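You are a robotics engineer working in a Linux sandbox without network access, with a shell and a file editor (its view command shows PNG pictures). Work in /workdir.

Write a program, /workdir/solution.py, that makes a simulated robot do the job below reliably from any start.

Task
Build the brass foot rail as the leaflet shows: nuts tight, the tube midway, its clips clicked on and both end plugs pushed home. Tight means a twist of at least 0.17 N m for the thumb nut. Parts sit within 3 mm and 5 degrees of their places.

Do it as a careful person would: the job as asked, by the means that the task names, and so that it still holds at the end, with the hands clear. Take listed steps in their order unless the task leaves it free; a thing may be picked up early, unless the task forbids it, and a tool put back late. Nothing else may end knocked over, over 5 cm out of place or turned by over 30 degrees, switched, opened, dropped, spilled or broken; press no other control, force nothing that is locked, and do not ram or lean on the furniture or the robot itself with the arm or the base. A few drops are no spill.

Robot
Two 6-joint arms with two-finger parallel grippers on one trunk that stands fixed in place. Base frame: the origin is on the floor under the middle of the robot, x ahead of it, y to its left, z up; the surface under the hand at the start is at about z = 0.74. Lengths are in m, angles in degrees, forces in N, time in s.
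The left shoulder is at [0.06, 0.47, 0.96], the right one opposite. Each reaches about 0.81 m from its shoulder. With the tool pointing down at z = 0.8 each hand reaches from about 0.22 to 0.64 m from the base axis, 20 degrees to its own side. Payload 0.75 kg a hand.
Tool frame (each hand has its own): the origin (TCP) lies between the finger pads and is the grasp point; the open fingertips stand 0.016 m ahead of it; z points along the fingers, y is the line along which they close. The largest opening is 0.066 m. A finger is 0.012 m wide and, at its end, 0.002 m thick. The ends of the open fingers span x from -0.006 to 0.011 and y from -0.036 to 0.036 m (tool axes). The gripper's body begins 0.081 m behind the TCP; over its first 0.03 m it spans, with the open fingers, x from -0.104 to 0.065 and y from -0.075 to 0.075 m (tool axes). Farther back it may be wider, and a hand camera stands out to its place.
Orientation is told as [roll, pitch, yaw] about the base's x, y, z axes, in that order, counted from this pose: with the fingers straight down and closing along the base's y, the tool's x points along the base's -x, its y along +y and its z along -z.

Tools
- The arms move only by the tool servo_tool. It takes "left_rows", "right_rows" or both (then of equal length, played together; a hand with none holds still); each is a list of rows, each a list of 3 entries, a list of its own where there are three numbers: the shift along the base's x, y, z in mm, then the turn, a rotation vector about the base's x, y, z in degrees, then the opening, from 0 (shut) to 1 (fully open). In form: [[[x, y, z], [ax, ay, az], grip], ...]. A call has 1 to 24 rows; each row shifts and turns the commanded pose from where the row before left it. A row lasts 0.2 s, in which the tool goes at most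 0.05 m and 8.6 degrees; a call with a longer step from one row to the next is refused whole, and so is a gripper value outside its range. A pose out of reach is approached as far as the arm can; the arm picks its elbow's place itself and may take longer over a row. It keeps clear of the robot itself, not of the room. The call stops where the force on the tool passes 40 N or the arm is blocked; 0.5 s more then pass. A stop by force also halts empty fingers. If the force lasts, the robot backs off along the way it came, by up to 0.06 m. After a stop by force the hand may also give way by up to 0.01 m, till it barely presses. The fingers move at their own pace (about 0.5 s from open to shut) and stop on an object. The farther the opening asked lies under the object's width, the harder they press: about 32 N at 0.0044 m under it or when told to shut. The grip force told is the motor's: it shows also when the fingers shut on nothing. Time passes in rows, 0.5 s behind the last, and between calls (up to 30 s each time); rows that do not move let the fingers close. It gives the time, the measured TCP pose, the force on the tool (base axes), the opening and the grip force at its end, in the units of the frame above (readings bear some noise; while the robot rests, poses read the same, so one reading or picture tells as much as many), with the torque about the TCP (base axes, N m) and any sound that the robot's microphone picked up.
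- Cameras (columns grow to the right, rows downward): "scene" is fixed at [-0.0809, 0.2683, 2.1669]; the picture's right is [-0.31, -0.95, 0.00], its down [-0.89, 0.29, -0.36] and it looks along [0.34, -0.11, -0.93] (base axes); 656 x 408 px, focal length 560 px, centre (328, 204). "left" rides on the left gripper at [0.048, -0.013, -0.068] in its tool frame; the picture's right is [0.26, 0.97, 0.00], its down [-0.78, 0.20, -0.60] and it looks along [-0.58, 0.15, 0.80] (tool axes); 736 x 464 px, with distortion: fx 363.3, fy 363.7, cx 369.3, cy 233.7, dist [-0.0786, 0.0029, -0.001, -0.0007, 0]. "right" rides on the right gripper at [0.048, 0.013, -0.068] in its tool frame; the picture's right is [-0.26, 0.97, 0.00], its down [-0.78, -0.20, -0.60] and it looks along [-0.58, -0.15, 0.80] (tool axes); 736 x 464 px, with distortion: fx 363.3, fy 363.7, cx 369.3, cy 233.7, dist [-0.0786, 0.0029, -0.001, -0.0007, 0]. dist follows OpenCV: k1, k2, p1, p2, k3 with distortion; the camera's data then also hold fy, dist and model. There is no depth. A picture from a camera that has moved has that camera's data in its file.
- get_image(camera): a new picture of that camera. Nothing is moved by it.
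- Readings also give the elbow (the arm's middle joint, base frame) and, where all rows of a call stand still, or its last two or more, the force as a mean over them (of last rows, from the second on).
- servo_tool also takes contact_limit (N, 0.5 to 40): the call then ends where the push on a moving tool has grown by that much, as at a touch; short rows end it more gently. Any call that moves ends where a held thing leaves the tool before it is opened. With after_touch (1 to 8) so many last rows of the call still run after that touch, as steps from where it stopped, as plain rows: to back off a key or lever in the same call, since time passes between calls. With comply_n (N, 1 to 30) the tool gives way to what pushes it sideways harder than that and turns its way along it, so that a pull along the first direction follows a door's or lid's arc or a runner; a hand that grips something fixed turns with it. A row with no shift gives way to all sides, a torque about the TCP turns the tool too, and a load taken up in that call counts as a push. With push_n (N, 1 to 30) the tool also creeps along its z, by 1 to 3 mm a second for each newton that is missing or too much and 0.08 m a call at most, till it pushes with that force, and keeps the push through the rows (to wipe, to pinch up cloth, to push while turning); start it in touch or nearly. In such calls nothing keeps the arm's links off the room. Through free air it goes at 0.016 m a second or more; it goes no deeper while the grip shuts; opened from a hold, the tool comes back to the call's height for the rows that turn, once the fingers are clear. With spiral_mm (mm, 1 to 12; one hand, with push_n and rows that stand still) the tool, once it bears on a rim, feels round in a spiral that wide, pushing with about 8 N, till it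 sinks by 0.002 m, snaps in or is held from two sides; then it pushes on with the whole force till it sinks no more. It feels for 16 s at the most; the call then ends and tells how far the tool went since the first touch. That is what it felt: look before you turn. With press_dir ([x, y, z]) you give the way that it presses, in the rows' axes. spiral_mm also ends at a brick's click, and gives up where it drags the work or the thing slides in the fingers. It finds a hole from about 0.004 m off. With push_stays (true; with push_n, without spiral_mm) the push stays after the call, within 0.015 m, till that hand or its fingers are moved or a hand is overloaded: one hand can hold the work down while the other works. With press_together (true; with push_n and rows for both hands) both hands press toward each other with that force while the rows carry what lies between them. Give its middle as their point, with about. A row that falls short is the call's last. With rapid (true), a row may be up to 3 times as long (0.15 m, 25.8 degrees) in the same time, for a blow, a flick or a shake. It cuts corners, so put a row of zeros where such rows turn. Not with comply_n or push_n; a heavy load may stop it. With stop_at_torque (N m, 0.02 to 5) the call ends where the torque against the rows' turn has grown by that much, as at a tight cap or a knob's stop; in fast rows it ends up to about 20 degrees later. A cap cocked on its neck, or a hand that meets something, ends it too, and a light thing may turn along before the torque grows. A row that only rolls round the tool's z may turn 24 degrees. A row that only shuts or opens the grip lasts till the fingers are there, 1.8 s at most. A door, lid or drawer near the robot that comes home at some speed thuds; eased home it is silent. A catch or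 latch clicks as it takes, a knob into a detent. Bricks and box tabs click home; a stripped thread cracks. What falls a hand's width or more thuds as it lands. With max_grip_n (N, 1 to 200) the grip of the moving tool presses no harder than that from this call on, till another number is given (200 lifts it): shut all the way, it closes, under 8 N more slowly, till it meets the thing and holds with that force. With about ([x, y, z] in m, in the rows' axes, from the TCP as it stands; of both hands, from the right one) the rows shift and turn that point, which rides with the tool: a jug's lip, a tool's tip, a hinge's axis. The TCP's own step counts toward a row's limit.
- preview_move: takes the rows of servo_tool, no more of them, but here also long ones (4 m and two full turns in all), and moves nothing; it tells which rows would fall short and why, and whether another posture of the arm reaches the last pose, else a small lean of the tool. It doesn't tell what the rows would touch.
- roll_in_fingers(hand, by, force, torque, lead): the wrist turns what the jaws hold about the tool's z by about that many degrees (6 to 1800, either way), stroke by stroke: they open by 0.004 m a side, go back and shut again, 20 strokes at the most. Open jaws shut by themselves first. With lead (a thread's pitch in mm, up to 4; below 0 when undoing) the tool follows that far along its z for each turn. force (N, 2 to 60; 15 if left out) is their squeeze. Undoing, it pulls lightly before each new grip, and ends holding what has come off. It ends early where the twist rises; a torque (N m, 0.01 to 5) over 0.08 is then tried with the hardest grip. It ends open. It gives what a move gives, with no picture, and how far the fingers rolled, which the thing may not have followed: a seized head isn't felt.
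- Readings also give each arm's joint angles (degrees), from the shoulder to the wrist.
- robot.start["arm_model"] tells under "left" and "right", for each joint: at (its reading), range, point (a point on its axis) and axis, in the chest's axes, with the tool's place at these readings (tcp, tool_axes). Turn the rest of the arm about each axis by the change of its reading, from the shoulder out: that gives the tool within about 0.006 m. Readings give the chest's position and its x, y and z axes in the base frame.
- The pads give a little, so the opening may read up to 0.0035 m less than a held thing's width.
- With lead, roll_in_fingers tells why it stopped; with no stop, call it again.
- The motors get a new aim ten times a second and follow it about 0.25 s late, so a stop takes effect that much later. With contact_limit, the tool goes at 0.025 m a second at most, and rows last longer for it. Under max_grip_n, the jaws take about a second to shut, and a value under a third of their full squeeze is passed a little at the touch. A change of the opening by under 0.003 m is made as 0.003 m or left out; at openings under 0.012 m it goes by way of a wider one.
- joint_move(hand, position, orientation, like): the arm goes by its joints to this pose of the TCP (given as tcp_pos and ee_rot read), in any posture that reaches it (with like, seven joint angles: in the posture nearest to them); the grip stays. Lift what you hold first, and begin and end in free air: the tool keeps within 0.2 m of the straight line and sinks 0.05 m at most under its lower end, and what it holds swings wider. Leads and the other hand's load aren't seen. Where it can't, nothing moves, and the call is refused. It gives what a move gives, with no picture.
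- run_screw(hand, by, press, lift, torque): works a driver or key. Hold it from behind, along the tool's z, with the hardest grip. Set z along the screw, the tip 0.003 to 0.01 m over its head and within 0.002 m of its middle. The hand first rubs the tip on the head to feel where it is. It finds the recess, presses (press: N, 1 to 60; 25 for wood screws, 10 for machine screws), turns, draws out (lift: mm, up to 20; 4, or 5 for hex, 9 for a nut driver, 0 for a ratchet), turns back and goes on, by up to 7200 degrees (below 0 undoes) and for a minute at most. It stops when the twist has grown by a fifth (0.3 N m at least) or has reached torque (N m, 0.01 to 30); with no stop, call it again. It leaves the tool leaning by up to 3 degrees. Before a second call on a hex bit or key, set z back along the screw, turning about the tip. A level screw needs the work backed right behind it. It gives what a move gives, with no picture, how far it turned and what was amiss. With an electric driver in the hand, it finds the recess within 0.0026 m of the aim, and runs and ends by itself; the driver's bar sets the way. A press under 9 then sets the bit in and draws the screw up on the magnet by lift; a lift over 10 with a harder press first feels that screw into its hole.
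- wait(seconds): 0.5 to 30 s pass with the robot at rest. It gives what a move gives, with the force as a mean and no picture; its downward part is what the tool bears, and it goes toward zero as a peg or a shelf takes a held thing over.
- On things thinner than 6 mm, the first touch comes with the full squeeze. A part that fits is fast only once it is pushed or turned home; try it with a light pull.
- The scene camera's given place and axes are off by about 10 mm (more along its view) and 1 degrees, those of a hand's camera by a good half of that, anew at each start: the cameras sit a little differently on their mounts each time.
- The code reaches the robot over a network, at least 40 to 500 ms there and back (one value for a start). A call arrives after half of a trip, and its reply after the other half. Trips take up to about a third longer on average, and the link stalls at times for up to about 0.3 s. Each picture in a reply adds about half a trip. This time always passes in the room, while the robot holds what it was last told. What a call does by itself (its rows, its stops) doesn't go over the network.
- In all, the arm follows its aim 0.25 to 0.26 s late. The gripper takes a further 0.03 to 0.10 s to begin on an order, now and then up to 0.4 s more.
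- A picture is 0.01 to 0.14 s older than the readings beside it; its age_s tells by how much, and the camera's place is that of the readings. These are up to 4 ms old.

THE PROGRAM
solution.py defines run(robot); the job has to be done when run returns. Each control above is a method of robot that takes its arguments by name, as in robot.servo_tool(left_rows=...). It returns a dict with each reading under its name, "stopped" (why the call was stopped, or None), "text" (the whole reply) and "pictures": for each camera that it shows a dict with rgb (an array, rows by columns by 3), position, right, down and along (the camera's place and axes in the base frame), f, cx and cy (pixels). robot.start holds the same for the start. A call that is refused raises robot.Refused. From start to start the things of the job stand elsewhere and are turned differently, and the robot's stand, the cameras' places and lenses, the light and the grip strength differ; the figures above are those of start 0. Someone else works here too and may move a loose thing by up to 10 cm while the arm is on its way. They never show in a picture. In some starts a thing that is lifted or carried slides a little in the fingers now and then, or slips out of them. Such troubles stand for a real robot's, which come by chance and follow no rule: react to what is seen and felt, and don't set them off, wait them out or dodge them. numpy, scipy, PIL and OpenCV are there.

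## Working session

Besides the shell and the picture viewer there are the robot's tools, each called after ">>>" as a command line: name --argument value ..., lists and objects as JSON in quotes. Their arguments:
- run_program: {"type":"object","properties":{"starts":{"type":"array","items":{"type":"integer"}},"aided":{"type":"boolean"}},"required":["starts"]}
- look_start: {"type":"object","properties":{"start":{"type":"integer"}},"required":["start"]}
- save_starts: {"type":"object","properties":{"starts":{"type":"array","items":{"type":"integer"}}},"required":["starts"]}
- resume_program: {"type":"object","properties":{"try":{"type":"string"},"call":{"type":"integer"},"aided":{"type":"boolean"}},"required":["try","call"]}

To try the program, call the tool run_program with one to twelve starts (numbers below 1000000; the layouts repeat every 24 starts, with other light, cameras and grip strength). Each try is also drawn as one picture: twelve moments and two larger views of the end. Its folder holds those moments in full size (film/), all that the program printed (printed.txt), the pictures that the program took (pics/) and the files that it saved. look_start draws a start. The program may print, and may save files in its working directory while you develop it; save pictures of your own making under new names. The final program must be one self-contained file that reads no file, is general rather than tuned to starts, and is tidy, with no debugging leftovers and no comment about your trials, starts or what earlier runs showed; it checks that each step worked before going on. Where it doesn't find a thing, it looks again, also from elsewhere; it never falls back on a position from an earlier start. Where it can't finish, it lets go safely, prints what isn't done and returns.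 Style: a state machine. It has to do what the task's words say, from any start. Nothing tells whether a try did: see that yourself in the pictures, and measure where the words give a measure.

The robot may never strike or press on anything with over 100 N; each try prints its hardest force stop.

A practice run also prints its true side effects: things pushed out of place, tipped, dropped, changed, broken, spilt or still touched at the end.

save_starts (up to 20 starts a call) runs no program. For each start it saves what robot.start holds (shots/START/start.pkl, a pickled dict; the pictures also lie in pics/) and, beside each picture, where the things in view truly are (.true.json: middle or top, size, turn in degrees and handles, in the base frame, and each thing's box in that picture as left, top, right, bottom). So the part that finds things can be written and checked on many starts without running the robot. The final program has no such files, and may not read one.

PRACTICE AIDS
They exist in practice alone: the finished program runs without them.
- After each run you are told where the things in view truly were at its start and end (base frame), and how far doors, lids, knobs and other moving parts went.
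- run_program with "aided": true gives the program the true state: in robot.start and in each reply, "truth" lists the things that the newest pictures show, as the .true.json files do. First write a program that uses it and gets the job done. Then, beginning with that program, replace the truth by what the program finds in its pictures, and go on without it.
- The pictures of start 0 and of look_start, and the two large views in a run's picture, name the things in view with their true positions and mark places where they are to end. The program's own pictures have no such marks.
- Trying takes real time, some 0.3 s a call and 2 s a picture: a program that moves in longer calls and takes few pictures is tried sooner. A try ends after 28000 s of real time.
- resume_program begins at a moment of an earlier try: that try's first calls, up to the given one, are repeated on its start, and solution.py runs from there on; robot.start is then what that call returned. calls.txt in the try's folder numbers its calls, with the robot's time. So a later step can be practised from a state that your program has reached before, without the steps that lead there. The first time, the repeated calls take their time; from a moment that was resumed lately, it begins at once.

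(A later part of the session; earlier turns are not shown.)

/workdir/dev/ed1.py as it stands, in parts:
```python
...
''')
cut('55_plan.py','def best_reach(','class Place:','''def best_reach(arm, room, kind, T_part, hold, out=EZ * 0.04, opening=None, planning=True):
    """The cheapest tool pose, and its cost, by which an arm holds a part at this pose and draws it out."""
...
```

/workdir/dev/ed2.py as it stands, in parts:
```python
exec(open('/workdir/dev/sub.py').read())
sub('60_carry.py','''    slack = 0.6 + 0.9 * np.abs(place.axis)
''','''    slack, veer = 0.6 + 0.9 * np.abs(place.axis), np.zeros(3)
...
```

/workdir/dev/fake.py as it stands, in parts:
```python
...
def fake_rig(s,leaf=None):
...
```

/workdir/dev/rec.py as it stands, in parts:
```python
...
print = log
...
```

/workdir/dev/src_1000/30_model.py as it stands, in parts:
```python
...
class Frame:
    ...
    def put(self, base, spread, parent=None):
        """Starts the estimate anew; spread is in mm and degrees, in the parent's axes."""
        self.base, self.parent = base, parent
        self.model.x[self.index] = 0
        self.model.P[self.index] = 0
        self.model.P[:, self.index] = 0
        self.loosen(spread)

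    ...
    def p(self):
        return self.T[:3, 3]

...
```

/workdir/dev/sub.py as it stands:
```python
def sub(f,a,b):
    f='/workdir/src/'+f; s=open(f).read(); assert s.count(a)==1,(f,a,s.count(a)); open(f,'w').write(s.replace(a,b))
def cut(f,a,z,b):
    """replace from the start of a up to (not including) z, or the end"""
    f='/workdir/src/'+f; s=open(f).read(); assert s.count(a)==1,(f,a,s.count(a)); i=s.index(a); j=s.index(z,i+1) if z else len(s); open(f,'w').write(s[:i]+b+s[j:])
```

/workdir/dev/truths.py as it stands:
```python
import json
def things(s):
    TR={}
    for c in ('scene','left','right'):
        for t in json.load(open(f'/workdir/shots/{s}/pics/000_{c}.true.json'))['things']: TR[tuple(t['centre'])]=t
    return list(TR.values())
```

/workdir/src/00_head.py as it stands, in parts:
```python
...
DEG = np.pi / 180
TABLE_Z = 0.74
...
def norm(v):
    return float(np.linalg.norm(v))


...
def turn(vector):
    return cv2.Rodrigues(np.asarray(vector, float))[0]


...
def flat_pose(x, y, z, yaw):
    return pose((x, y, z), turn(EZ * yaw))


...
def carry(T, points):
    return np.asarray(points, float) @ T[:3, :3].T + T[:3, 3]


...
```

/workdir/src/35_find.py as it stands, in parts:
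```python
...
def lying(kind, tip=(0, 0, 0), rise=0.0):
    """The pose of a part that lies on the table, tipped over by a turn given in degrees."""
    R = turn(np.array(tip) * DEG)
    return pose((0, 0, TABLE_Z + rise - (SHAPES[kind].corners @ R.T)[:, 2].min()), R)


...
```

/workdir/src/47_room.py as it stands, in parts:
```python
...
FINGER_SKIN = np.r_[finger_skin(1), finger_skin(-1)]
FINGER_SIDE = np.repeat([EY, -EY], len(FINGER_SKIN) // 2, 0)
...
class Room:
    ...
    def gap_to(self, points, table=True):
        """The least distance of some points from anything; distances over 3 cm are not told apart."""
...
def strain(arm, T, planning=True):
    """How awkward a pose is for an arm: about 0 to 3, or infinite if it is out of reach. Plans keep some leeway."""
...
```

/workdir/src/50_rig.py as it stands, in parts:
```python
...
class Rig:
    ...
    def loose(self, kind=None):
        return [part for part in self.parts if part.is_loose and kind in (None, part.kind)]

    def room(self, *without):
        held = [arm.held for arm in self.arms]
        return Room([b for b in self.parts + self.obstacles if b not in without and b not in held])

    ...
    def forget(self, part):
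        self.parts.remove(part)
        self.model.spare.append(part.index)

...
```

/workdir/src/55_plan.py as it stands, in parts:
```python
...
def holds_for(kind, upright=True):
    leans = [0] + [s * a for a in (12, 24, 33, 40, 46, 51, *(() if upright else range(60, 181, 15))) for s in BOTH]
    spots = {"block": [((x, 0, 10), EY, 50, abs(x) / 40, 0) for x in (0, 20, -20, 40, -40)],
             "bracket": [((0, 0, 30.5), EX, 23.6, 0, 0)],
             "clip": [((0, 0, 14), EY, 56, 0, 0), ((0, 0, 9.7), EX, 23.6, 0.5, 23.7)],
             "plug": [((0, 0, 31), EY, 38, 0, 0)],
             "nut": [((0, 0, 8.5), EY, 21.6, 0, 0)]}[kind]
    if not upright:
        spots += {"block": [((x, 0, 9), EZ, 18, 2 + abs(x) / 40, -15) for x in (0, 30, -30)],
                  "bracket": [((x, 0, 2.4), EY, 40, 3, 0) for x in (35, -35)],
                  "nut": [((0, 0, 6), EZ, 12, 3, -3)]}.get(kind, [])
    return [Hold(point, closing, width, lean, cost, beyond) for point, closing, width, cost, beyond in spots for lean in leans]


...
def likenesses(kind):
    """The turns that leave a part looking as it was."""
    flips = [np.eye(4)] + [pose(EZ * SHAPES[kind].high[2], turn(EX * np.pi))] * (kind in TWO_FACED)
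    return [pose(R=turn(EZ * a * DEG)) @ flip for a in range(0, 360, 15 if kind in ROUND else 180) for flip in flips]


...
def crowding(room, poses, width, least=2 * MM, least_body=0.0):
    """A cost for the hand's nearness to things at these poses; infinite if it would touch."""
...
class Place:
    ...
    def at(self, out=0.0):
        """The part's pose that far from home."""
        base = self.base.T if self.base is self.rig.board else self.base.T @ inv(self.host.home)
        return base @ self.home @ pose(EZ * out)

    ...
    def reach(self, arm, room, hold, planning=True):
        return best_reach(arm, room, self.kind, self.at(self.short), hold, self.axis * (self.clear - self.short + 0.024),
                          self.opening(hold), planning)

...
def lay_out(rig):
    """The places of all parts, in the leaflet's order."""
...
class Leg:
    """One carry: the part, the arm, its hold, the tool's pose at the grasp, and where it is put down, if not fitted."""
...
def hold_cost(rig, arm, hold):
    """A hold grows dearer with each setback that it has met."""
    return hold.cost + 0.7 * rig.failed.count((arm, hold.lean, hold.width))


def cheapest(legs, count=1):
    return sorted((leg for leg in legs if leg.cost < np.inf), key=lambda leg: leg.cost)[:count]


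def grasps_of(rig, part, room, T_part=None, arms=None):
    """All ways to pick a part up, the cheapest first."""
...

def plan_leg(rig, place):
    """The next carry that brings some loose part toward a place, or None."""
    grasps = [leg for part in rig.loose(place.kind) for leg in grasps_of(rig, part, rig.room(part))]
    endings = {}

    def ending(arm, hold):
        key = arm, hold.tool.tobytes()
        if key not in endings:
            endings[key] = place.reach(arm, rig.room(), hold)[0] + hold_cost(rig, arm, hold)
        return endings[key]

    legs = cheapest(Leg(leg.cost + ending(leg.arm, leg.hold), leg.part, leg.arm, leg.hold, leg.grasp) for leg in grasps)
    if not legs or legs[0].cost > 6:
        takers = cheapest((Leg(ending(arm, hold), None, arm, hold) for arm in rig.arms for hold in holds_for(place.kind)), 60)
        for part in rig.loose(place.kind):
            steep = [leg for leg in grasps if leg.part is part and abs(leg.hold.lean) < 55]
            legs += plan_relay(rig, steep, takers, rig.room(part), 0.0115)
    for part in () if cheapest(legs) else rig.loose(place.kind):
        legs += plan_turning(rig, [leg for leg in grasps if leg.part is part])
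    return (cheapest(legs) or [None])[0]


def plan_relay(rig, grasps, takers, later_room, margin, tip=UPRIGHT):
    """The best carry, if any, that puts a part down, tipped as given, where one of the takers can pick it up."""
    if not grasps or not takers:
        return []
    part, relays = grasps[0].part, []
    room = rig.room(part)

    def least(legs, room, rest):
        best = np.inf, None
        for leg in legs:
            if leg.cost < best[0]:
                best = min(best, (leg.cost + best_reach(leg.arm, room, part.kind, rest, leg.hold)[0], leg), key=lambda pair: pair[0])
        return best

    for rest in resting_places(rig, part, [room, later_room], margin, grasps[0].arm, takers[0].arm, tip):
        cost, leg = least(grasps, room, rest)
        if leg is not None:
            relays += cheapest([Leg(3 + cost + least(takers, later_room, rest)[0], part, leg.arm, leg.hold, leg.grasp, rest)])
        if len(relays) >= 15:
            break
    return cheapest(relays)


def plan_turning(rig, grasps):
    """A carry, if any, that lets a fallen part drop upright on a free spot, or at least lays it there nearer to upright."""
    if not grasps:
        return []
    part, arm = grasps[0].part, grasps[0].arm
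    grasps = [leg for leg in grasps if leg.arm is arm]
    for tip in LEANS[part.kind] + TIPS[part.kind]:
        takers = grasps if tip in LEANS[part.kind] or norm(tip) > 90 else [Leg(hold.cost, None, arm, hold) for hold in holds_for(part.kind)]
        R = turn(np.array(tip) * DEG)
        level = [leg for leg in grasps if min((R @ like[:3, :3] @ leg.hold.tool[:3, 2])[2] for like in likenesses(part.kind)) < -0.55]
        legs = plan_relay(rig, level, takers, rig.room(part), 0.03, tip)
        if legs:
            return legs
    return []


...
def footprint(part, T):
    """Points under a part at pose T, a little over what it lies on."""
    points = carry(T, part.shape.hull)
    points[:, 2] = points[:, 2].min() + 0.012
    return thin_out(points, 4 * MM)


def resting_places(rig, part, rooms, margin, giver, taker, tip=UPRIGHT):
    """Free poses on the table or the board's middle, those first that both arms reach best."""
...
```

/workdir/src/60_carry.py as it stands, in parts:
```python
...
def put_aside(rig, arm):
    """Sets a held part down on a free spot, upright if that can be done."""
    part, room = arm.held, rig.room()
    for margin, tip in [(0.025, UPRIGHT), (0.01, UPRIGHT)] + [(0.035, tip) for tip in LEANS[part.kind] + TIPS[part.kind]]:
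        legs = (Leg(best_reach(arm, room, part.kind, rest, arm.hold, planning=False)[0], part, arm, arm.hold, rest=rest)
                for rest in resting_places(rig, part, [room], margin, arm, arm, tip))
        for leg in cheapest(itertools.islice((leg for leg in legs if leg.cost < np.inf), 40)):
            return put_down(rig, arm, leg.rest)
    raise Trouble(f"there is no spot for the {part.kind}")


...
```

```bash
cd /workdir && cat src/80_tube.py src/90_job.py; cat dev/t40.py
```

```text
# ---------------------------------------------------------------- the tube, its clips and its plugs

def tube_holds(rig, tube, seat):
    """For each arm, the best hold near its end of the tube, both where it lies and on its seat."""
    room, holds = rig.room(tube), {}
    for arm in rig.arms:
        best = np.inf, None
        for x, roll, lean in itertools.product((188, 200, 172), range(0, 51, 10), (0, 10, 20, 30, 40)):
            hold = Hold((arm.side * x, 0, 0), -arm.side * EY, 38, -lean, (roll / 45) ** 2 + abs(x - 188) / 15, -4)
            hold.tool = pose(EZ * TUBE_RADIUS, turn(-EX * roll * DEG)) @ hold.tool
            poses = [T @ hold.tool for T in (tube.T, seat)]
            cost = hold.cost + sum(strain(arm, T) + strain(arm, shifted(T, EZ * 0.035)) + 0.3 * strain(arm, backed(T, 0.055)) for T in poses)
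            if cost < best[0]:
                cost += crowding(room, poses + [backed(T, 0.025) for T in poses], hold.opening)
                best = min(best, (cost, hold), key=lambda option: option[0])
        if best[1] is None:
            raise Trouble("a hand can't get at the tube")
        holds[arm] = best[1]
        log('  tube hold', arm.name, round(best[0], 1), best[1].lean, best[1].tool[:3, 3] / MM, best[1].tool[:3, 2])
    return holds


def grasp_tube(rig, tube, seat):
    if tube.T[:3, 0] @ seat[:3, 0] < 0:
        tube.base = tube.base @ pose(R=turn(EZ * np.pi))
    holds = tube_holds(rig, tube, seat)

    def poses(back):
        return {arm: backed(tube.T @ hold.tool, back) for arm, hold in holds.items()}

    rig.travel(poses(0.055), Arm.OPENING - 0.008)
    tube.loosen([3, 3, 0.5, 0, 0, 0.5])
    before = tube.T
    shares = [observe(rig, rig.picture(arm)).get(tube, 0) for arm in rig.arms]
    log('  tube seen', shares, gap(before, tube.T) / U)
    if min(shares) < 0.25:
        if tube in rig.parts:
            rig.forget(tube)
        raise Trouble("the tube is not where it was")
    if norm(gap(before, tube.T)[:3]) > 0.01:
        raise Trouble("the tube lies otherwise than thought")
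    rig.glide_all(poses(0.03))
    rig.settle(poses(0.03), (1.5, 1.5, 2.5), tries=3)
    rig.glide_all(poses(0))
    rig.settle(poses(0), (1, 1, 1.2), tries=3)
    rig.set_grip(0, *rig.arms)
    log('  width', [arm.width for arm in rig.arms], [gap(T, arm.T) / U for arm, T in poses(0).items()])
    if any(abs(arm.width + 0.0015 - 2 * TUBE_RADIUS) > 0.005 for arm in rig.arms):
        rig.set_grip(holds[rig.left].opening, *rig.arms)
        raise Trouble("the fingers missed the tube")
    for arm, hold in holds.items():
        hold.tool = inv(tube.T) @ arm.T
        arm.held, arm.hold, arm.weight = tube, hold, WEIGHT["tube"] / 2


def move_tube(rig, way, push=None, speed=0.4):
    """Carries the tube in both hands through some poses."""
    tube, pushes = rig.left.held, None if push is None else dict.fromkeys(rig.arms, push)
    way = [between(A, B, share) for A, B in zip([tube.T] + way, way)
           for share in np.linspace(0, 1, 2 + int(norm(gap(A, B)[3:]) / 0.1))[1:]]
    try:
        rig.play(rig.lines({arm: [T @ arm.hold.tool for T in way] for arm in rig.arms}, pushes=pushes, rest=2), speed)
    finally:
        if tube in rig.parts:
            misses = [arm.p - (way[-1] @ arm.hold.tool)[:3, 3] for arm in rig.arms]
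            tube.put(shifted(way[-1], np.mean(misses, 0)), [2, 2, 2, 0.3, 0.3, 0.3])


def lay_tube(rig, place):
    tube = rig.loose("tube")[0]
    grasp_tube(rig, tube, place.at())
    over = place.at(0.036)
    move_tube(rig, [shifted(tube.T, EZ * (over[2, 3] - tube.p[2])), over])
    for out in (0.024, 0.01):
        tube.loosen([2, 3, 2, 0.3, 0, 0.3])
        shares = [rig.measure(rig.picture(arm), [tube] + rig.fitted_near(arm.p)) for arm in rig.arms]
        log('  tube over', [[(p.kind, round(s, 2)) for p, s in share.items()] for share in shares], gap(place.at(), tube.T) / U)
        for arm in rig.arms:
            arm.hold.tool = inv(tube.T) @ arm.T
        move_tube(rig, [place.at(out)])
        if norm(place.miss(tube)[0][:2]) < 2.5 * MM:
            break
    for arm in rig.arms:
        arm.weight = 0.0
    move_tube(rig, [place.at()], -EZ, 0.2)
    log('  tube down', gap(place.at(), tube.T) / U)
    place.part, rig.left.held, rig.right.held = tube, None, None
    tube.put(place.home, [2, 0.5, 0.5, 0, 0.1, 0.1], rig.board)
    rig.set_grip(rig.left.hold.opening, *rig.arms)
    rig.glide_all({arm: backed(arm.T, 0.055) for arm in rig.arms}, rest=2)
    check_tube(rig, place)


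def check_tube(rig, place):
    """Measures the tube in its saddles by both cameras; gives how far it lies off midway."""
    tube = place.part
    tube.loosen([4, 0.3, 0.5, 0, 0.1, 0.1])
    shares = [rig.measure(rig.picture(arm), rig.fitted_near(arm.p, 0.15))[tube] for arm in rig.arms]
    miss, angle = place.miss(tube)
    log('  check tube', shares, miss / MM, angle / DEG, truth_near(rig, 'tube', tube.p))
    if max(shares) < 0.25 or norm(miss[1:]) > 3 * MM or abs(miss[0]) > 0.03:
        place.part, place.finished = None, False
        rig.forget(tube)
        raise Trouble("the tube is not in its saddles")
    return miss[0]


def press_clip(rig, place):
    """Presses a clip down by the shut fingertips till it clicks."""
    clip, room = place.part, rig.room(place.part)
    stances = list(itertools.product(range(-30, 31, 10), range(9, 50, 3), (0, 180)))
    hooks = {arm: best_hook(arm, room, carry(place.at(MM), EZ * CLIP_TOP), stances, 0) for arm in rig.arms}
    arm = min(hooks, key=lambda arm: hooks[arm][0])
    if hooks[arm][1] is None:
        raise Trouble("no hand can press the clip")
    relation = inv(place.at()) @ hooks[arm][1]
    park(rig, rig.other(arm))
    rig.travel({arm: backed(hooks[arm][1], 0.05)}, 0)
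    out = check_place(rig, arm, place)
    T, clicks = place.at() @ relation, rig.clicks
    rig.glide(arm, shifted(T, EZ * (out + 0.005)))
    rig.settle({arm: shifted(T, EZ * (out + 0.005))}, (1, 1, 2), FINGERTIP.mean(0), tries=4)
    for force in (2, 8, 12, 16, 20, 24, 28):
        stopped = rig.glide(arm, T, push=-EZ * force, speed=0.25, rest=2, may_stop=True)
        log('  press', hooks[arm][2], force, gap(T, arm.T) / U, arm.force, 'offset', norm(gap(arm.linkage.forward(arm.command), arm.linkage.forward(arm.q))[:3]))
        if stopped or rig.clicks > clicks or norm(gap(T, arm.T)[:3]) > 0.012:
            break
    rig.glide(arm, shifted(T, EZ * 0.01), push=0 * EZ)
    rig.glide(arm, backed(arm.T, 0.045), push=0 * EZ)
    rig.anchor(arm)
    check_place(rig, arm, place)


def plug_pushers(rig, plugs):
    """For each arm, its plug's place and the pose, in that place's frame, of the shut fingertips on the plug's cap."""
    room, pushers = rig.room(plugs[0].base, *[place.part for place in plugs]), {}
    for arm, place in zip((rig.right, rig.left), plugs):
        holds = [Hold((0, 0, PLUG_HEIGHT / MM), EY, 0, lean, abs(lean) / 20, 8.3) for lean in (0, 8, -8, 16, -16, 24, -24)]
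        options = [(best_reach(arm, room, "plug", place.at(), hold, place.axis * 0.02, MM), hold.cost) for hold in holds]
        (_, T), _ = min(options, key=lambda option: option[0][0] + option[1])
        if T is None:
            raise Trouble("a hand can't get at its end plug")
        pushers[arm] = place, inv(place.at()) @ T
    return pushers


def press_plugs(rig, tube_place, plugs):
    """Presses both plugs home against each other, then slides the tube midway between the fingertips."""
    pushers = plug_pushers(rig, plugs)

    def poses(out=0.0):
        return {arm: place.at(out) @ relation for arm, (place, relation) in pushers.items()}

    def pushes(force):
        return {arm: -place.axis * force for arm, (place, _) in pushers.items()}

    def off_midway():
        return np.mean([arm.p - T[:3, 3] for arm, T in poses().items()], 0) @ along + tube_place.miss(tube_place.part)[0][0]

    along = rig.board.T[:3, 0]
    rig.travel(poses(0.045), 0)
    tube_place.part.loosen([2, 0, 0, 0, 0, 0])
    out = max([check_place(rig, arm, place) for arm, (place, _) in pushers.items()])
    rig.glide_all(poses(max(out, 0) + 0.005))
    rig.settle(poses(max(out, 0) + 0.005), (1, 2, 1), FINGERTIP.mean(0), tries=4)
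    goals = {arm: shifted(T, -along * tube_place.miss(tube_place.part)[0][0]) for arm, T in poses().items()}
    for force in (3, 8, 13, 18, 24):
        commands = {arm: arm.command_for(arm.q, 0, push) for arm, push in pushes(force).items()}
        if max(norm(gap(arm.linkage.forward(q), arm.linkage.forward(arm.q))[:3]) for arm, q in commands.items()) > 0.05:
            break
        stopped = rig.glide_all(goals, pushes=pushes(force), speed=0.25, rest=2, may_stop=True)
        log('  press', force, [gap(T, arm.T)[:3] / MM for arm, T in goals.items()], [arm.force for arm in goals])
        if stopped or max(norm(np.cross(arm.p - T[:3, 3], along)) for arm, T in goals.items()) > 0.01:
            break
    extra = 0.0
    for _ in range(7):
        rig.glide_all({arm: shifted(T, along * extra) for arm, T in goals.items()}, pushes=pushes(4), speed=0.2, rest=2)
        log('  shift', extra / MM, off_midway() / MM)
        if abs(off_midway()) < 0.6 * MM:
            break
        extra = np.clip(extra - off_midway(), -0.02, 0.02)
    tube_place.part.base = shifted(tube_place.part.base, EX * (off_midway() - tube_place.miss(tube_place.part)[0][0]))
    rig.glide_all(poses(0.03), pushes=pushes(0), speed=0.3)
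    for arm, (place, _) in pushers.items():
        place.part.put(inv(place.base.T) @ place.at(), [1, 0.3, 0.3, 0.3, 0.3, 0.3], place.base)
        arm.adrift = True


def view_ends(rig, place):
    """Points both cameras down at the tube's ends."""
    ends = {arm: carry(place.at(), (arm.side * (TUBE_HALF - 0.03), 0, TUBE_RADIUS)) for arm in rig.arms}
    views = {arm: view_of(rig, arm, x, y, 0.19, 0, z) for arm, (x, y, z) in ends.items()}
    rig.travel({arm: view_of(rig, arm, *ends[arm][:2], 0.3) if T is None else T for arm, T in views.items()}, Arm.OPENING)


# ---------------------------------------------------------------- the job

class Job:
    """The state machine: each state is a method that gives the name of the next one."""

    def __init__(self, robot):
        self.rig, self.places, self.place, self.leg = Rig(robot), [], None, None
        self.clearings, self.setbacks, self.most_done = 0, 0, 0

    def places_of(self, kind):
        return [place for place in self.places if place.kind == kind]

    def find_board(self):
        rig = self.rig
        calibrate_cameras(rig)
        for _ in range(3):
            found = find_from_above(rig, [kind for kind in ("board", "tube", "leaflet")
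                                          if not any(body.kind == kind for body in rig.parts + rig.obstacles)])
            if {"board", "tube", "leaflet"} <= {body.kind for body in rig.parts + rig.obstacles}:
                break
            park(rig, *rig.arms)
        if rig.board is None:
            raise Trouble("the board can't be seen")
        survey(rig)
        for tube in rig.loose("tube"):
            rig.obstacles.append(Part(rig.model, "tube rests"))
            rig.obstacles[-1].put(flat_pose(*tube.p[:2], TABLE_Z, yaw_of(tube.T)), [0] * 6)
        self.places = lay_out(rig)
        return "find_parts"

    def find_parts(self):
        rig = self.rig
        if "tube" in missing(rig):
            park(rig, *rig.arms)
            find_from_above(rig, ["tube"])
        search(rig, 20 * np.sin(self.setbacks))
        return "clear"

    def clear(self):
        move = plan_clearing(self.rig, self.places) if self.clearings < 16 else None
        if move is None:
            return "choose"
        self.clearings += 1
        log('clearing', type(move).__name__, move.part.kind, move.part.p, move.arm.name, round(move.cost, 1))
        if isinstance(move, Drag):
            draw_nearer(self.rig, move)
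            return "find_parts"
        self.leg = move
        grasp(self.rig, move)
        put_down(self.rig, move.arm, move.rest)
        return "clear"

    def clips_on(self):
        return sum(place.finished for place in self.places_of("clip"))

    def choose(self):
        if self.clips_on() > self.rig.clicks:
            for place in self.places_of("clip"):
                place.finished, place.tries = False, 0
        self.leg = None
        for place in self.places:
            self.place = place
            if place.part is None:
                return "lay" if place.kind == "tube" else "fetch"
            if place.kind in ("nut", "clip") and not place.finished and place.tries < 5:
                return "tighten" if place.kind == "nut" else "snap"
        return "leave" if all(place.finished for place in self.places_of("plug")) else "press"

    def fetch(self):
        rig, place = self.rig, self.place
        self.leg = leg = plan_leg(rig, place)
        if leg is None:
            raise Trouble(f"no {place.kind} can be picked up")
        log('leg', place.kind, leg.part.p, leg.arm.name, leg.hold.lean, round(leg.hold.width * 1e3), round(leg.cost, 1), None if leg.rest is None else leg.rest[:3, 3])
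        grasp(rig, leg)
        if leg.rest is None:
            return "insert"
        put_down(rig, leg.arm, leg.rest)
        return "fetch" if leg.part in rig.parts else "find_parts"

    def insert(self):
        fit(self.rig, next(arm for arm in self.rig.arms if arm.held), self.place)
        self.place.finished = self.place.kind in ("block", "bracket")
        return "choose"

    def tighten(self):
        self.place.tries += 1
        tighten_nut(self.rig, self.place)
        self.place.finished = True
        return "choose"

    def snap(self):
        self.place.tries += 1
        press_clip(self.rig, self.place)
        if self.rig.clicks <= self.clips_on():
            raise Trouble("the clip did not click")
        self.place.finished = True
        return "choose"

    def lay(self):
        if not self.rig.loose("tube"):
            raise Trouble("the tube can't be seen")
        lay_tube(self.rig, self.place)
        return "choose"

    def press(self):
        press_plugs(self.rig, self.places_of("tube")[0], self.places_of("plug"))
        return "inspect"

    def inspect(self):
        rig, tube, plugs = self.rig, self.places_of("tube")[0], self.places_of("plug")
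        view_ends(rig, tube)
        off = check_tube(rig, tube)
        seams = [check_place(rig, arm, place) for arm, place in zip((rig.right, rig.left), plugs)]
        tube.finished = abs(off) < 1.5 * MM
        for place in plugs:
            place.finished = tube.finished and max(seams) < 1.5 * MM
        if not plugs[0].finished:
            raise Trouble("the tube is not midway, or a plug is not home")
        return "choose"

    def recover(self):
        for arm in self.rig.arms:
            arm.adrift = True
        free_hands(self.rig, self.setbacks % 3 > 0)
        return "find_parts" if self.places else "find_board"

    def leave(self):
        free_hands(self.rig, False)
        park(self.rig, *self.rig.arms)
        return None

    def step(self, state):
        """Runs one state; after too many setbacks with no gain the job is given up."""
        done = sum((place.part is not None) + place.finished for place in self.places)
        if done > self.most_done:
            self.most_done, self.setbacks = done, 0
        try:
            return getattr(self, state)()
        except (Trouble, self.rig.robot.Refused) as trouble:
            print(f"{state}: {trouble}")
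            if self.leg is not None:
                self.rig.failed.append((self.leg.arm, self.leg.hold.lean, self.leg.hold.width))
            self.leg, self.setbacks = None, self.setbacks + 1
            return "recover" if self.setbacks < 9 else "leave" if self.setbacks < 12 else None

    def report(self):
        left = [place.kind for place in self.places if not place.finished] if self.places else list(KIT)
        print("not done: " + ", ".join(left) if left else "the foot rail is built")


def free_hands(rig, with_choice):
    """Draws the hands back from whatever they are at, and sets down what they hold: on a chosen spot, or just below."""
    for arm in rig.arms:
        if arm.held is None:
            if rig.room().finger_gap(arm.T, arm.width) < 0.015:
                rig.glide(arm, backed(arm.T, 0.05), push=0 * EZ)
        elif with_choice and arm.held.kind != "tube":
            rig.glide(arm, shifted(arm.T, EZ * 0.02), push=0 * EZ)
            put_aside(rig, arm)
        else:
            let_go(rig)


def run(robot):
    job, state = Job(robot), "find_board"
    while state:
        state = job.step(state)
    job.report()
# t40.py seed n: planner coverage for fallen parts
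exec(open('/workdir/dev/fake.py').read())
import collections
rng=np.random.default_rng(int(sys.argv[1])); cases=[(k,t) for k in TIPS for t in TIPS[k]]+[('nut',(90,0,0)),('clip',(0,90,0)),('plug',(83,0,0)),('block',UPRIGHT),('bracket',UPRIGHT)]
for n in range(int(sys.argv[2])):
    s=rng.integers(24); kind,tip=cases[n%len(cases)]; rig=fake_rig(s); places=lay_out(rig); t0=time.time()
    target=[p for p in places if p.kind==kind]; target=target[rng.integers(len(target))]
    for place in places[:places.index(target)]:
        part=rig.loose(place.kind)[0]; part.put(place.home,[0]*6,rig.board); place.part=part
    loose=rig.loose(kind); part=min(loose,key=lambda p:norm(p.p-target.at()[:3,3]))
    for p in loose:
        if p is not part: rig.forget(p)
    room=rig.room(part); a,b=part.p,target.at()[:3,3]
    for _ in range(200):
        xy=a+(b-a)*rng.uniform(.1,1)+rng.normal(0,.025,3); T=flat_pose(xy[0],xy[1],0,rng.uniform(0,6.3))@lying(kind,tip)
        T=let_down([q for q in rig.parts+rig.obstacles if q is not part and q.kind not in('leaflet','trunk')],part.shape,T)
        tilt=angle_between(T[2,:3],lying(kind,tip)[2,:3])/DEG
        if (2<tilt<25 if tip==UPRIGHT else tilt<1 and carry(T,part.shape.corners)[:,2].min()<TABLE_Z+.025): break
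    part.put(T,[0]*6); out=f'{s:2d} {kind} {tip} at {(part.p-rig.board.p).round(3)} tilt {tilt:.0f}: '
    for i in range(5):
        leg=plan_leg(rig,target)
        if leg is None: out+='NONE grasps %d'%len(grasps_of(rig,part,rig.room(part))); break
        out+=f'{leg.arm.name[0]}{leg.hold.lean}w{leg.hold.width/MM:.0f}/{leg.cost:.0f}'
        if leg.rest is None: break
        t=np.arccos(leg.rest[2,2])/DEG; out+=f'>[{t:.0f}]'
        part.put(leg.rest if t>60 else flat_pose(*leg.rest[:2,3],TABLE_Z,yaw_of(leg.rest)) if t>1 else leg.rest,[0]*6)
    else: out+=' LOOP'
    print(out,f't{time.time()-t0:.0f}',flush=True)
```

```bash
cd /workdir && cat dev/sub.py dev/fake.py && python3 - <<'E'
exec(open('dev/sub.py').read())
sub('55_plan.py','rig.room(part), 0.03, tip)','rig.room(part), 0.029, tip)')
sub('60_carry.py','[(0.035, tip) for','[(0.029, tip) for')
E
export OMP_NUM_THREADS=1; (timeout 500 python3 dev/t40.py 1 30 > /tmp/t40a.txt 2>&1 &  timeout 500 python3 dev/t40.py 2 30 > /tmp/t40b.txt 2>&1; wait); cat /tmp/t40a.txt /tmp/t40b.txt
```

```text
def sub(f,a,b):
    f='/workdir/src/'+f; s=open(f).read(); assert s.count(a)==1,(f,a,s.count(a)); open(f,'w').write(s.replace(a,b))
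def cut(f,a,z,b):
    """replace from the start of a up to (not including) z, or the end"""
    f='/workdir/src/'+f; s=open(f).read(); assert s.count(a)==1,(f,a,s.count(a)); i=s.index(a); j=s.index(z,i+1) if z else len(s); open(f,'w').write(s[:i]+b+s[j:])
# a kinematic stand-in (no pictures) for the planner
exec(open('/workdir/dev/lib.py').read()); exec(open('/workdir/dev/truths.py').read()); U=np.repeat([MM,DEG],3)
log=print
def fake_rig(s,leaf=None):
    class R: pass
    r=R(); r.start=pickle.load(open(f'/workdir/shots/{s}/start.pkl','rb')); rig=Rig(r)
    for t in things(s):
        if t['name'] in KIND:
            p=Part(rig.model,KIND[t['name']]); p.put(truepose(t),[0]*6); rig.parts.append(p)
    tube=[p for p in rig.parts if p.kind=='tube'][0]; tube.put(flat_pose(*tube.p,np.pi/2),[0]*6)
    rig.board=b=Part(rig.model,'board'); b.put(flat_pose(tube.p[0]+.18,tube.p[1],TABLE_Z,np.pi/2),[0]*6); rig.parts.append(b)
    p=Part(rig.model,'tube rests'); p.put(flat_pose(*tube.p[:2],TABLE_Z,np.pi/2),[0]*6); rig.obstacles.append(p)
    for t in things(s):
        if t['name']=='leaflet':
            p=Part(rig.model,'leaflet'); p.put(flat_pose(*t['centre'][:2],TABLE_Z,t['yaw']*DEG+np.pi),[0]*6); rig.obstacles.append(p)
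    return rig
11 block (90, 0, 0) at [0.01 0.12 0.04] tilt 0: NONE grasps 23 t19
 6 bracket (79.4, 0, 0) at [-0.    0.04  0.04] tilt 0: r33w24/4>[0]l-12w24/0 t1
23 bracket (0, 135, 0) at [-0.11 -0.08  0.05] tilt 0: l-150w24/9>[135]l-90w40/14>[40]l0w24/0 t2
19 bracket (180, 0, 0) at [-0.1  -0.24  0.05] tilt 0: r-135w24/7>[79]r24w24/1 t1
12 nut (90, 0, 0) at [-0.12 -0.06  0.01] tilt 0: r-75w22/5 t3
19 clip (0, 90, 0) at [-0.07  0.1   0.03] tilt 0: l120w56/7>[90]l-46w56/6>[0]r-33w56/2 t2
 8 clip (90, 0, 0) at [-0.03  0.26  0.03] tilt 0: l90w24/11>[40]l0w56/1 t1
 0 clip (180, 0, 0) at [0.08 0.3  0.03] tilt 0: l-135w24/8>[90]l33w24/5>[0]r-24w56/1 t2
 0 plug (83, 0, 0) at [-0.01 -0.3   0.01] tilt 0: r-40w38/2 t1
 1 plug (180, 0, 0) at [ 0.06 -0.25  0.04] tilt 0: r-135w38/7>[83]r33w38/5>[0]l0w38/0 t9
 3 nut (90, 0, 0) at [-0.07 -0.07  0.01] tilt 0: NONE grasps 0 t2
 3 clip (0, 90, 0) at [-0.1   0.18  0.01] tilt 0: l-105w56/6>[90]r51w56/3 t1
19 plug (83, 0, 0) at [ 0.   -0.34  0.01] tilt 0: r33w38/5>[0]l-12w38/1 t1
12 block (0, 0, 0) at [0.02 0.15 0.04] tilt 16: NONE grasps 18 t0
21 bracket (0, 0, 0) at [ 0.02 -0.24  0.02] tilt 19: r-12w24/1 t0
22 block (90, 0, 0) at [-0.04  0.2   0.04] tilt 0: NONE grasps 33 t25
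 8 bracket (79.4, 0, 0) at [ 0.04 -0.28  0.02] tilt 0: r-90w24/6>[79]r-33w24/1 t1
18 bracket (0, 135, 0) at [ 0.09 -0.27  0.05] tilt 0: r90w40/14>[40]r33w24/2 t2
 3 bracket (180, 0, 0) at [ 0.04 -0.34  0.05] tilt 0: r-180w24/7>[135]r90w40/14>[40]r0w24/3>[0]l0w24/0 t4
 5 nut (90, 0, 0) at [-0.05  0.01  0.03] tilt 0: l46w22/6 t2
 2 clip (0, 90, 0) at [0.12 0.38 0.01] tilt 0: l40w56/3 t0
 8 clip (90, 0, 0) at [-0.05  0.34  0.03] tilt 0: l-51w24/6>[0]l0w56/1 t0
 2 clip (180, 0, 0) at [0.14 0.37 0.03] tilt 0: l135w56/8>[90]l40w56/3 t1
14 plug (83, 0, 0) at [ 0.1  -0.18  0.01] tilt 0: NONE grasps 0 t0
22 plug (180, 0, 0) at [ 0.07 -0.26  0.04] tilt 0: r-135w38/6>[83]r33w38/4>[0]l0w38/0 t4
15 nut (90, 0, 0) at [-0.1  -0.02  0.01] tilt 0: l-60w22/5 t2
 1 clip (0, 90, 0) at [-0.11  0.09  0.01] tilt 0: r-105w56/6>[90]r51w56/3 t1
 8 plug (83, 0, 0) at [ 0.06 -0.34  0.01] tilt 0: r-90w38/6>[83]r33w38/4>[0]l0w38/0 t4
 8 block (0, 0, 0) at [-0.07  0.09  0.02] tilt 13: l0w50/8>[0]r0w50/4 t6
14 bracket (0, 0, 0) at [-0.07 -0.07  0.03] tilt 21: l0w24/0 t0
20 block (90, 0, 0) at [-0.12  0.08  0.03] tilt 0: NONE grasps 0 t1
23 bracket (79.4, 0, 0) at [-0.1  -0.14  0.02] tilt 0: r-75w24/14>[30]r12w24/1 t1
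 8 bracket (0, 135, 0) at [-0.02  0.    0.07] tilt 0: l-180w24/8>[135]l75w40/14>[40]l0w24/0 t3
18 bracket (180, 0, 0) at [-0.09 -0.28  0.05] tilt 0: r-135w24/11>[79]r51w24/4 t3
 9 nut (90, 0, 0) at [-0.05  0.02  0.03] tilt 0: l46w22/4 t3
19 clip (0, 90, 0) at [-0.05  0.37  0.01] tilt 0: l51w56/4 t0
18 clip (90, 0, 0) at [-0.1   0.4   0.03] tilt 0: l33w24/6>[0]l33w56/2 t1
14 clip (180, 0, 0) at [0.1  0.29 0.03] tilt 0: l-135w24/7>[90]l24w24/4 t1
20 plug (83, 0, 0) at [-0.04 -0.3   0.01] tilt 0: r33w38/2 t1
11 plug (180, 0, 0) at [ 0.04 -0.32  0.04] tilt 0: r-135w38/6>[83]r33w38/2 t2
10 nut (90, 0, 0) at [-0.04 -0.2   0.03] tilt 0: r60w22/5 t1
12 clip (0, 90, 0) at [0.06 0.27 0.01] tilt 0: NONE grasps 0 t0
21 plug (83, 0, 0) at [ 0.09 -0.13  0.01] tilt 0: NONE grasps 0 t0
13 block (0, 0, 0) at [0.01 0.13 0.04] tilt 17: NONE grasps 53 t3
23 bracket (0, 0, 0) at [-0.12 -0.18  0.04] tilt 13: r-12w24/1 t0
20 block (90, 0, 0) at [-0.01 -0.04  0.04] tilt 0: NONE grasps 45 t26
 8 bracket (79.4, 0, 0) at [-0.03  0.07  0.04] tilt 0: l40w24/2 t0
 1 bracket (0, 135, 0) at [ 0.11 -0.11  0.05] tilt 0: r90w40/14>[40]r0w24/0 t1
 7 bracket (180, 0, 0) at [-0.03 -0.01  0.07] tilt 0: r120w24/7>[79]r-40w24/5>[0]l33w24/1 t2
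15 nut (90, 0, 0) at [-0.09 -0.08  0.01] tilt 0: r-60w22/7 t21
 0 clip (0, 90, 0) at [0.   0.32 0.01] tilt 0: l40w56/2 t0
17 clip (90, 0, 0) at [-0.13  0.02  0.03] tilt 0: r-120w24/7>[90]r-40w24/6>[0]r24w56/1 t2
 1 clip (180, 0, 0) at [-0.08  0.31  0.03] tilt 0: l-135w56/7>[90]l40w56/2 t1
 0 plug (83, 0, 0) at [ 0.02 -0.35  0.01] tilt 0: r-40w38/4>[0]l0w38/0 t2
17 plug (180, 0, 0) at [ 0.16 -0.25  0.04] tilt 0: r-135w38/7>[83]r-40w38/2 t2
 6 nut (90, 0, 0) at [-0.05  0.09  0.03] tilt 0: l46w22/4 t2
16 clip (0, 90, 0) at [-0.03 -0.07  0.03] tilt 0: l33w56/6>[0]r24w56/1 t1
 6 plug (83, 0, 0) at [-0.06 -0.31  0.01] tilt 0: r33w38/5>[0]l-12w38/1 t2
 4 block (0, 0, 0) at [-0.06  0.21  0.02] tilt 16: l0w50/5>[0]r-24w50/2 t5
11 bracket (0, 0, 0) at [-0.07 -0.25  0.01] tilt 12: r0w24/3>[0]l0w24/0 t1
```

```bash
cd /workdir && python3 - <<'E'
exec(open('dev/sub.py').read())
cut('55_plan.py','def plan_leg(rig, place):','def plan_relay(','''def plan_leg(rig, place):
    """The next carry that brings some loose part toward a place, or None. One that lies in the place comes first."""
    in_the_way = [part for part in rig.loose(place.kind) if norm(part.p - place.at()[:3, 3]) < 1.5 * part.shape.radius + 0.01
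                  and part.p[2] > TABLE_Z + 0.01]
    parts, room, endings = in_the_way or rig.loose(place.kind), rig.room(*in_the_way), {}
    grasps = [leg for part in parts for leg in grasps_of(rig, part, rig.room(part))]

    def ending(arm, hold):
        key = arm, hold.tool.tobytes()
        if key not in endings:
            endings[key] = place.reach(arm, room, hold)[0] + hold_cost(rig, arm, hold)
        return endings[key]

    legs = cheapest(Leg(leg.cost + ending(leg.arm, leg.hold), leg.part, leg.arm, leg.hold, leg.grasp) for leg in grasps)
    if not legs or legs[0].cost > 6:
        takers = cheapest((Leg(ending(arm, hold), None, arm, hold) for arm in rig.arms for hold in holds_for(place.kind)), 60)
        for part in parts:
            steep = [leg for leg in grasps if leg.part is part and abs(leg.hold.lean) < 55]
            legs += plan_relay(rig, steep, takers, rig.room(part), 0.0115)
    for part in () if cheapest(legs) else parts:
        legs += plan_turning(rig, [leg for leg in grasps if leg.part is part])
    return (cheapest(legs) or [None])[0]


''')
E
cat > dev/t41.py <<'E'
exec(open('/workdir/dev/fake.py').read())
rig=fake_rig(11); places=lay_out(rig); part=rig.loose('block')[0]; rig.forget(rig.loose('block')[1])
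for yaw in (0,1):
  part.put(flat_pose(rig.board.p[0]-.1,.33,0,yaw)@lying('block',(90,0,0)),[0]*6)
  g=grasps_of(rig,part,rig.room(part)); print([(l.arm.name[0],l.hold.lean,round(l.hold.width*1e3),round(l.cost,1)) for l in g][:10])
  tip=(50,0,0); arm=g[0].arm
  R=turn(np.array(tip)*DEG)
  print([round(min((R @ like[:3, :3] @ leg.hold.tool[:3, 2])[2] for like in likenesses(part.kind)),2) for leg in g][:10])
  rests=list(resting_places(rig,part,[rig.room(part)],.029,arm,arm,tip)); print(len(rests))
  for rest in rests[:12]:
    leg=g[0]
    for like in likenesses('block'):
        T=rest@like@leg.hold.tool
        if T[2,2]<0: print(rest[:3,3].round(3),T[:3,2].round(2),round(strain(arm,T),1),round(carry(T, FINGER_SKIN + FINGER_SIDE * leg.hold.opening / 2)[:, 2].min()-TABLE_Z,4),crowding(rig.room(part),[T],leg.hold.opening))
E
OMP_NUM_THREADS=1 python3 dev/t41.py
```

```text
[]Traceback (most recent call last):
  File "/workdir/dev/t41.py", line 6, in <module>
    tip=(50,0,0); arm=g[0].arm
                      ~^^^
IndexError: list index out of range
```

```bash
cd /workdir && cat > dev/t41.py <<'E'
exec(open('/workdir/dev/fake.py').read())
rig=fake_rig(11); places=lay_out(rig); part=rig.loose('block')[0]; rig.forget(rig.loose('block')[1])
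for yaw in (0,1):
  part.put(flat_pose(rig.board.p[0]-.1,.43,0,yaw)@lying('block',(90,0,0)),[0]*6)
  print(part.T.round(3), rig.room(part).gap_to(footprint(part,part.T),False))
  g=grasps_of(rig,part,rig.room(part)); print([(l.arm.name[0],l.hold.lean,round(l.hold.width*1e3),round(l.cost,1)) for l in g][:10])
  if not g: continue
  tip=(50,0,0); arm=g[0].arm
  R=turn(np.array(tip)*DEG)
  print([round(min((R @ like[:3, :3] @ leg.hold.tool[:3, 2])[2] for like in likenesses(part.kind)),2) for leg in g][:10])
  rests=list(resting_places(rig,part,[rig.room(part)],.029,arm,arm,tip)); print(len(rests))
  for rest in rests[:6]:
    leg=g[0]
    for like in likenesses('block'):
        T=rest@like@leg.hold.tool
        if T[2,2]<0: print(rest[:3,3].round(3),T[:3,2].round(2),round(strain(arm,T),1),round(carry(T, FINGER_SKIN + FINGER_SIDE * leg.hold.opening / 2)[:, 2].min()-TABLE_Z,4),crowding(rig.room(part),[T],leg.hold.opening))
E
OMP_NUM_THREADS=1 python3 dev/t41.py
```

```text
[[ 1.    0.    0.    0.41]
 [ 0.    0.   -1.    0.43]
 [ 0.    1.    0.    0.77]
 [ 0.    0.    0.    1.  ]] 0.029369589336748967
[('l', 0, 18, 2.0), ('l', 12, 18, 2.1), ('l', 24, 18, 2.3), ('l', 33, 18, 2.5), ('l', -12, 18, 2.6), ('l', 0, 18, 2.8), ('l', 0, 18, 2.8), ('l', 40, 18, 2.8), ('l', 12, 18, 2.8), ('l', 12, 18, 2.8)]
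[np.float64(-0.77), np.float64(-0.75), np.float64(-0.7), np.float64(-0.64), np.float64(-0.75), np.float64(-0.77), np.float64(-0.77), np.float64(-0.59), np.float64(-0.75), np.float64(-0.75)]
252
[0.51 0.45 0.76] [ 0.   -0.64 -0.77] 0.2 -0.0033 0
[0.51 0.45 0.76] [-0.   -0.64 -0.77] 0.1 -0.0032 0
[0.51 0.45 0.76] [ 0.32  0.56 -0.77] 0.1 -0.0033 inf
[0.51 0.45 0.76] [ 0.32  0.56 -0.77] 0.2 -0.0032 inf
[0.51 0.45 0.76] [ 0.    0.64 -0.77] 0.1 -0.0033 inf
[0.51 0.45 0.76] [ 0.    0.64 -0.77] 0.2 -0.0032 inf
[0.51 0.48 0.76] [ 0.   -0.64 -0.77] 0.2 -0.0033 0
[0.51 0.48 0.76] [-0.   -0.64 -0.77] 0.1 -0.0032 0
[0.51 0.48 0.76] [ 0.32 -0.56 -0.77] 0.2 -0.0033 0
[0.51 0.48 0.76] [ 0.32 -0.56 -0.77] 0.1 -0.0032 0
[0.51 0.48 0.76] [ 0.56  0.32 -0.77] 0.4 -0.0033 0
[0.51 0.48 0.76] [ 0.56  0.32 -0.77] 0.6 -0.0032 0
[[ 0.54 -0.    0.84  0.41]
 [ 0.84  0.   -0.54  0.43]
 [ 0.    1.    0.    0.77]
 [ 0.    0.    0.    1.  ]] 0.014312230812263519
[('l', 0, 18, 2.0), ('l', 12, 18, 2.1), ('l', -12, 18, 2.2), ('l', 24, 18, 2.3), ('l', -24, 18, 2.5), ('l', 33, 18, 2.6), ('l', 0, 18, 2.8), ('l', 40, 18, 2.8), ('l', 12, 18, 2.9), ('l', -33, 18, 2.9)]
[np.float64(-0.77), np.float64(-0.75), np.float64(-0.75), np.float64(-0.7), np.float64(-0.7), np.float64(-0.64), np.float64(-0.77), np.float64(-0.59), np.float64(-0.75), np.float64(-0.64)]
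252
[0.51 0.45 0.76] [ 0.   -0.64 -0.77] 0.2 -0.0033 0
[0.51 0.45 0.76] [-0.   -0.64 -0.77] 0.1 -0.0032 0
[0.51 0.45 0.76] [ 0.32  0.56 -0.77] 0.1 -0.0033 inf
[0.51 0.45 0.76] [ 0.32  0.56 -0.77] 0.2 -0.0032 inf
[0.51 0.45 0.76] [ 0.    0.64 -0.77] 0.1 -0.0033 inf
[0.51 0.45 0.76] [ 0.    0.64 -0.77] 0.2 -0.0032 inf
[0.51 0.48 0.76] [ 0.   -0.64 -0.77] 0.2 -0.0033 0
[0.51 0.48 0.76] [-0.   -0.64 -0.77] 0.1 -0.0032 0
[0.51 0.48 0.76] [ 0.32 -0.56 -0.77] 0.2 -0.0033 0
[0.51 0.48 0.76] [ 0.32 -0.56 -0.77] 0.1 -0.0032 0
[0.51 0.48 0.76] [ 0.56  0.32 -0.77] 0.4 -0.0033 0
[0.51 0.48 0.76] [ 0.56  0.32 -0.77] 0.6 -0.0032 0
```

```bash
cd /workdir && python3 - <<'E'
exec(open('dev/sub.py').read())
sub('55_plan.py','2 + abs(x) / 40, -15)','2 + abs(x) / 40, 12)')
sub('55_plan.py','EZ, 12, 3, -3)','EZ, 12, 3, 2)')
E
export OMP_NUM_THREADS=1; (timeout 500 python3 dev/t40.py 1 45 > /tmp/t40a.txt 2>&1 &  timeout 500 python3 dev/t40.py 2 45 > /tmp/t40b.txt 2>&1; wait); cat /tmp/t40a.txt /tmp/t40b.txt | grep -E "block|nut|NONE|LOOP|Error"
```

```text
11 block (90, 0, 0) at [0.01 0.12 0.04] tilt 0: l0w18/7>[50]l0w50/1 t5
12 nut (90, 0, 0) at [-0.12 -0.06  0.01] tilt 0: r-75w22/5 t3
 3 nut (90, 0, 0) at [-0.07 -0.07  0.01] tilt 0: NONE grasps 0 t1
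12 block (0, 0, 0) at [0.02 0.15 0.04] tilt 16: r-46w50/4 t0
22 block (90, 0, 0) at [-0.04  0.2   0.04] tilt 0: l24w18/8>[50]l0w50/1 t11
 5 nut (90, 0, 0) at [-0.05  0.01  0.03] tilt 0: l46w22/6 t4
14 plug (83, 0, 0) at [ 0.1  -0.18  0.01] tilt 0: NONE grasps 0 t0
15 nut (90, 0, 0) at [-0.1  -0.02  0.01] tilt 0: l-60w22/5 t2
 8 block (0, 0, 0) at [-0.07  0.09  0.02] tilt 13: l0w50/8>[0]r0w50/4 t6
 9 block (90, 0, 0) at [-0.01 -0.11  0.04] tilt 0: r12w18/7>[50]r0w50/0 t7
23 nut (90, 0, 0) at [ 0.03 -0.04  0.03] tilt 0: l0w12/8>[90]l40w22/2 t83
11 nut (90, 0, 0) at [0.09 0.12 0.01] tilt 0: l-90w22/15>[42]l0w22/0 t36
 4 block (0, 0, 0) at [-0.06  0.17  0.02] tilt 15: l12w50/2 t0
20 block (90, 0, 0) at [-0.12  0.08  0.03] tilt 0: l0w18/7>[50]l40w50/6 t8
 9 nut (90, 0, 0) at [-0.05  0.02  0.03] tilt 0: l46w22/4 t4
10 nut (90, 0, 0) at [-0.04 -0.2   0.03] tilt 0: r60w22/5 t1
12 clip (0, 90, 0) at [0.06 0.27 0.01] tilt 0: NONE grasps 0 t0
21 plug (83, 0, 0) at [ 0.09 -0.13  0.01] tilt 0: NONE grasps 0 t0
13 block (0, 0, 0) at [0.01 0.13 0.04] tilt 17: l-24w50/2 t1
20 block (90, 0, 0) at [-0.01 -0.04  0.04] tilt 0: l-24w18/8>[50]l40w50/6 t6
15 nut (90, 0, 0) at [-0.09 -0.08  0.01] tilt 0: r-60w22/7 t21
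 6 nut (90, 0, 0) at [-0.05  0.09  0.03] tilt 0: l46w22/4 t2
 4 block (0, 0, 0) at [-0.06  0.21  0.02] tilt 16: l0w50/5>[0]r-24w50/2 t5
16 block (90, 0, 0) at [-0.04  0.13  0.04] tilt 0: l0w18/7>[50]l40w50/6 t8
 4 bracket (180, 0, 0) at [-0.04 -0.09  0.07] tilt 0: r165w40/13>[135]r150w40/13>[135]r150w40/13>[135]r150w40/13>[135]r150w40/13>[135] LOOP t3
18 nut (90, 0, 0) at [-0.04  0.1   0.03] tilt 0: l-12w12/9>[90]l40w22/2 t76
 6 nut (90, 0, 0) at [0.03 0.08 0.03] tilt 0: NONE grasps 0 t3
 8 block (0, 0, 0) at [-0.1   0.26  0.01] tilt 14: l40w50/6 t6
```

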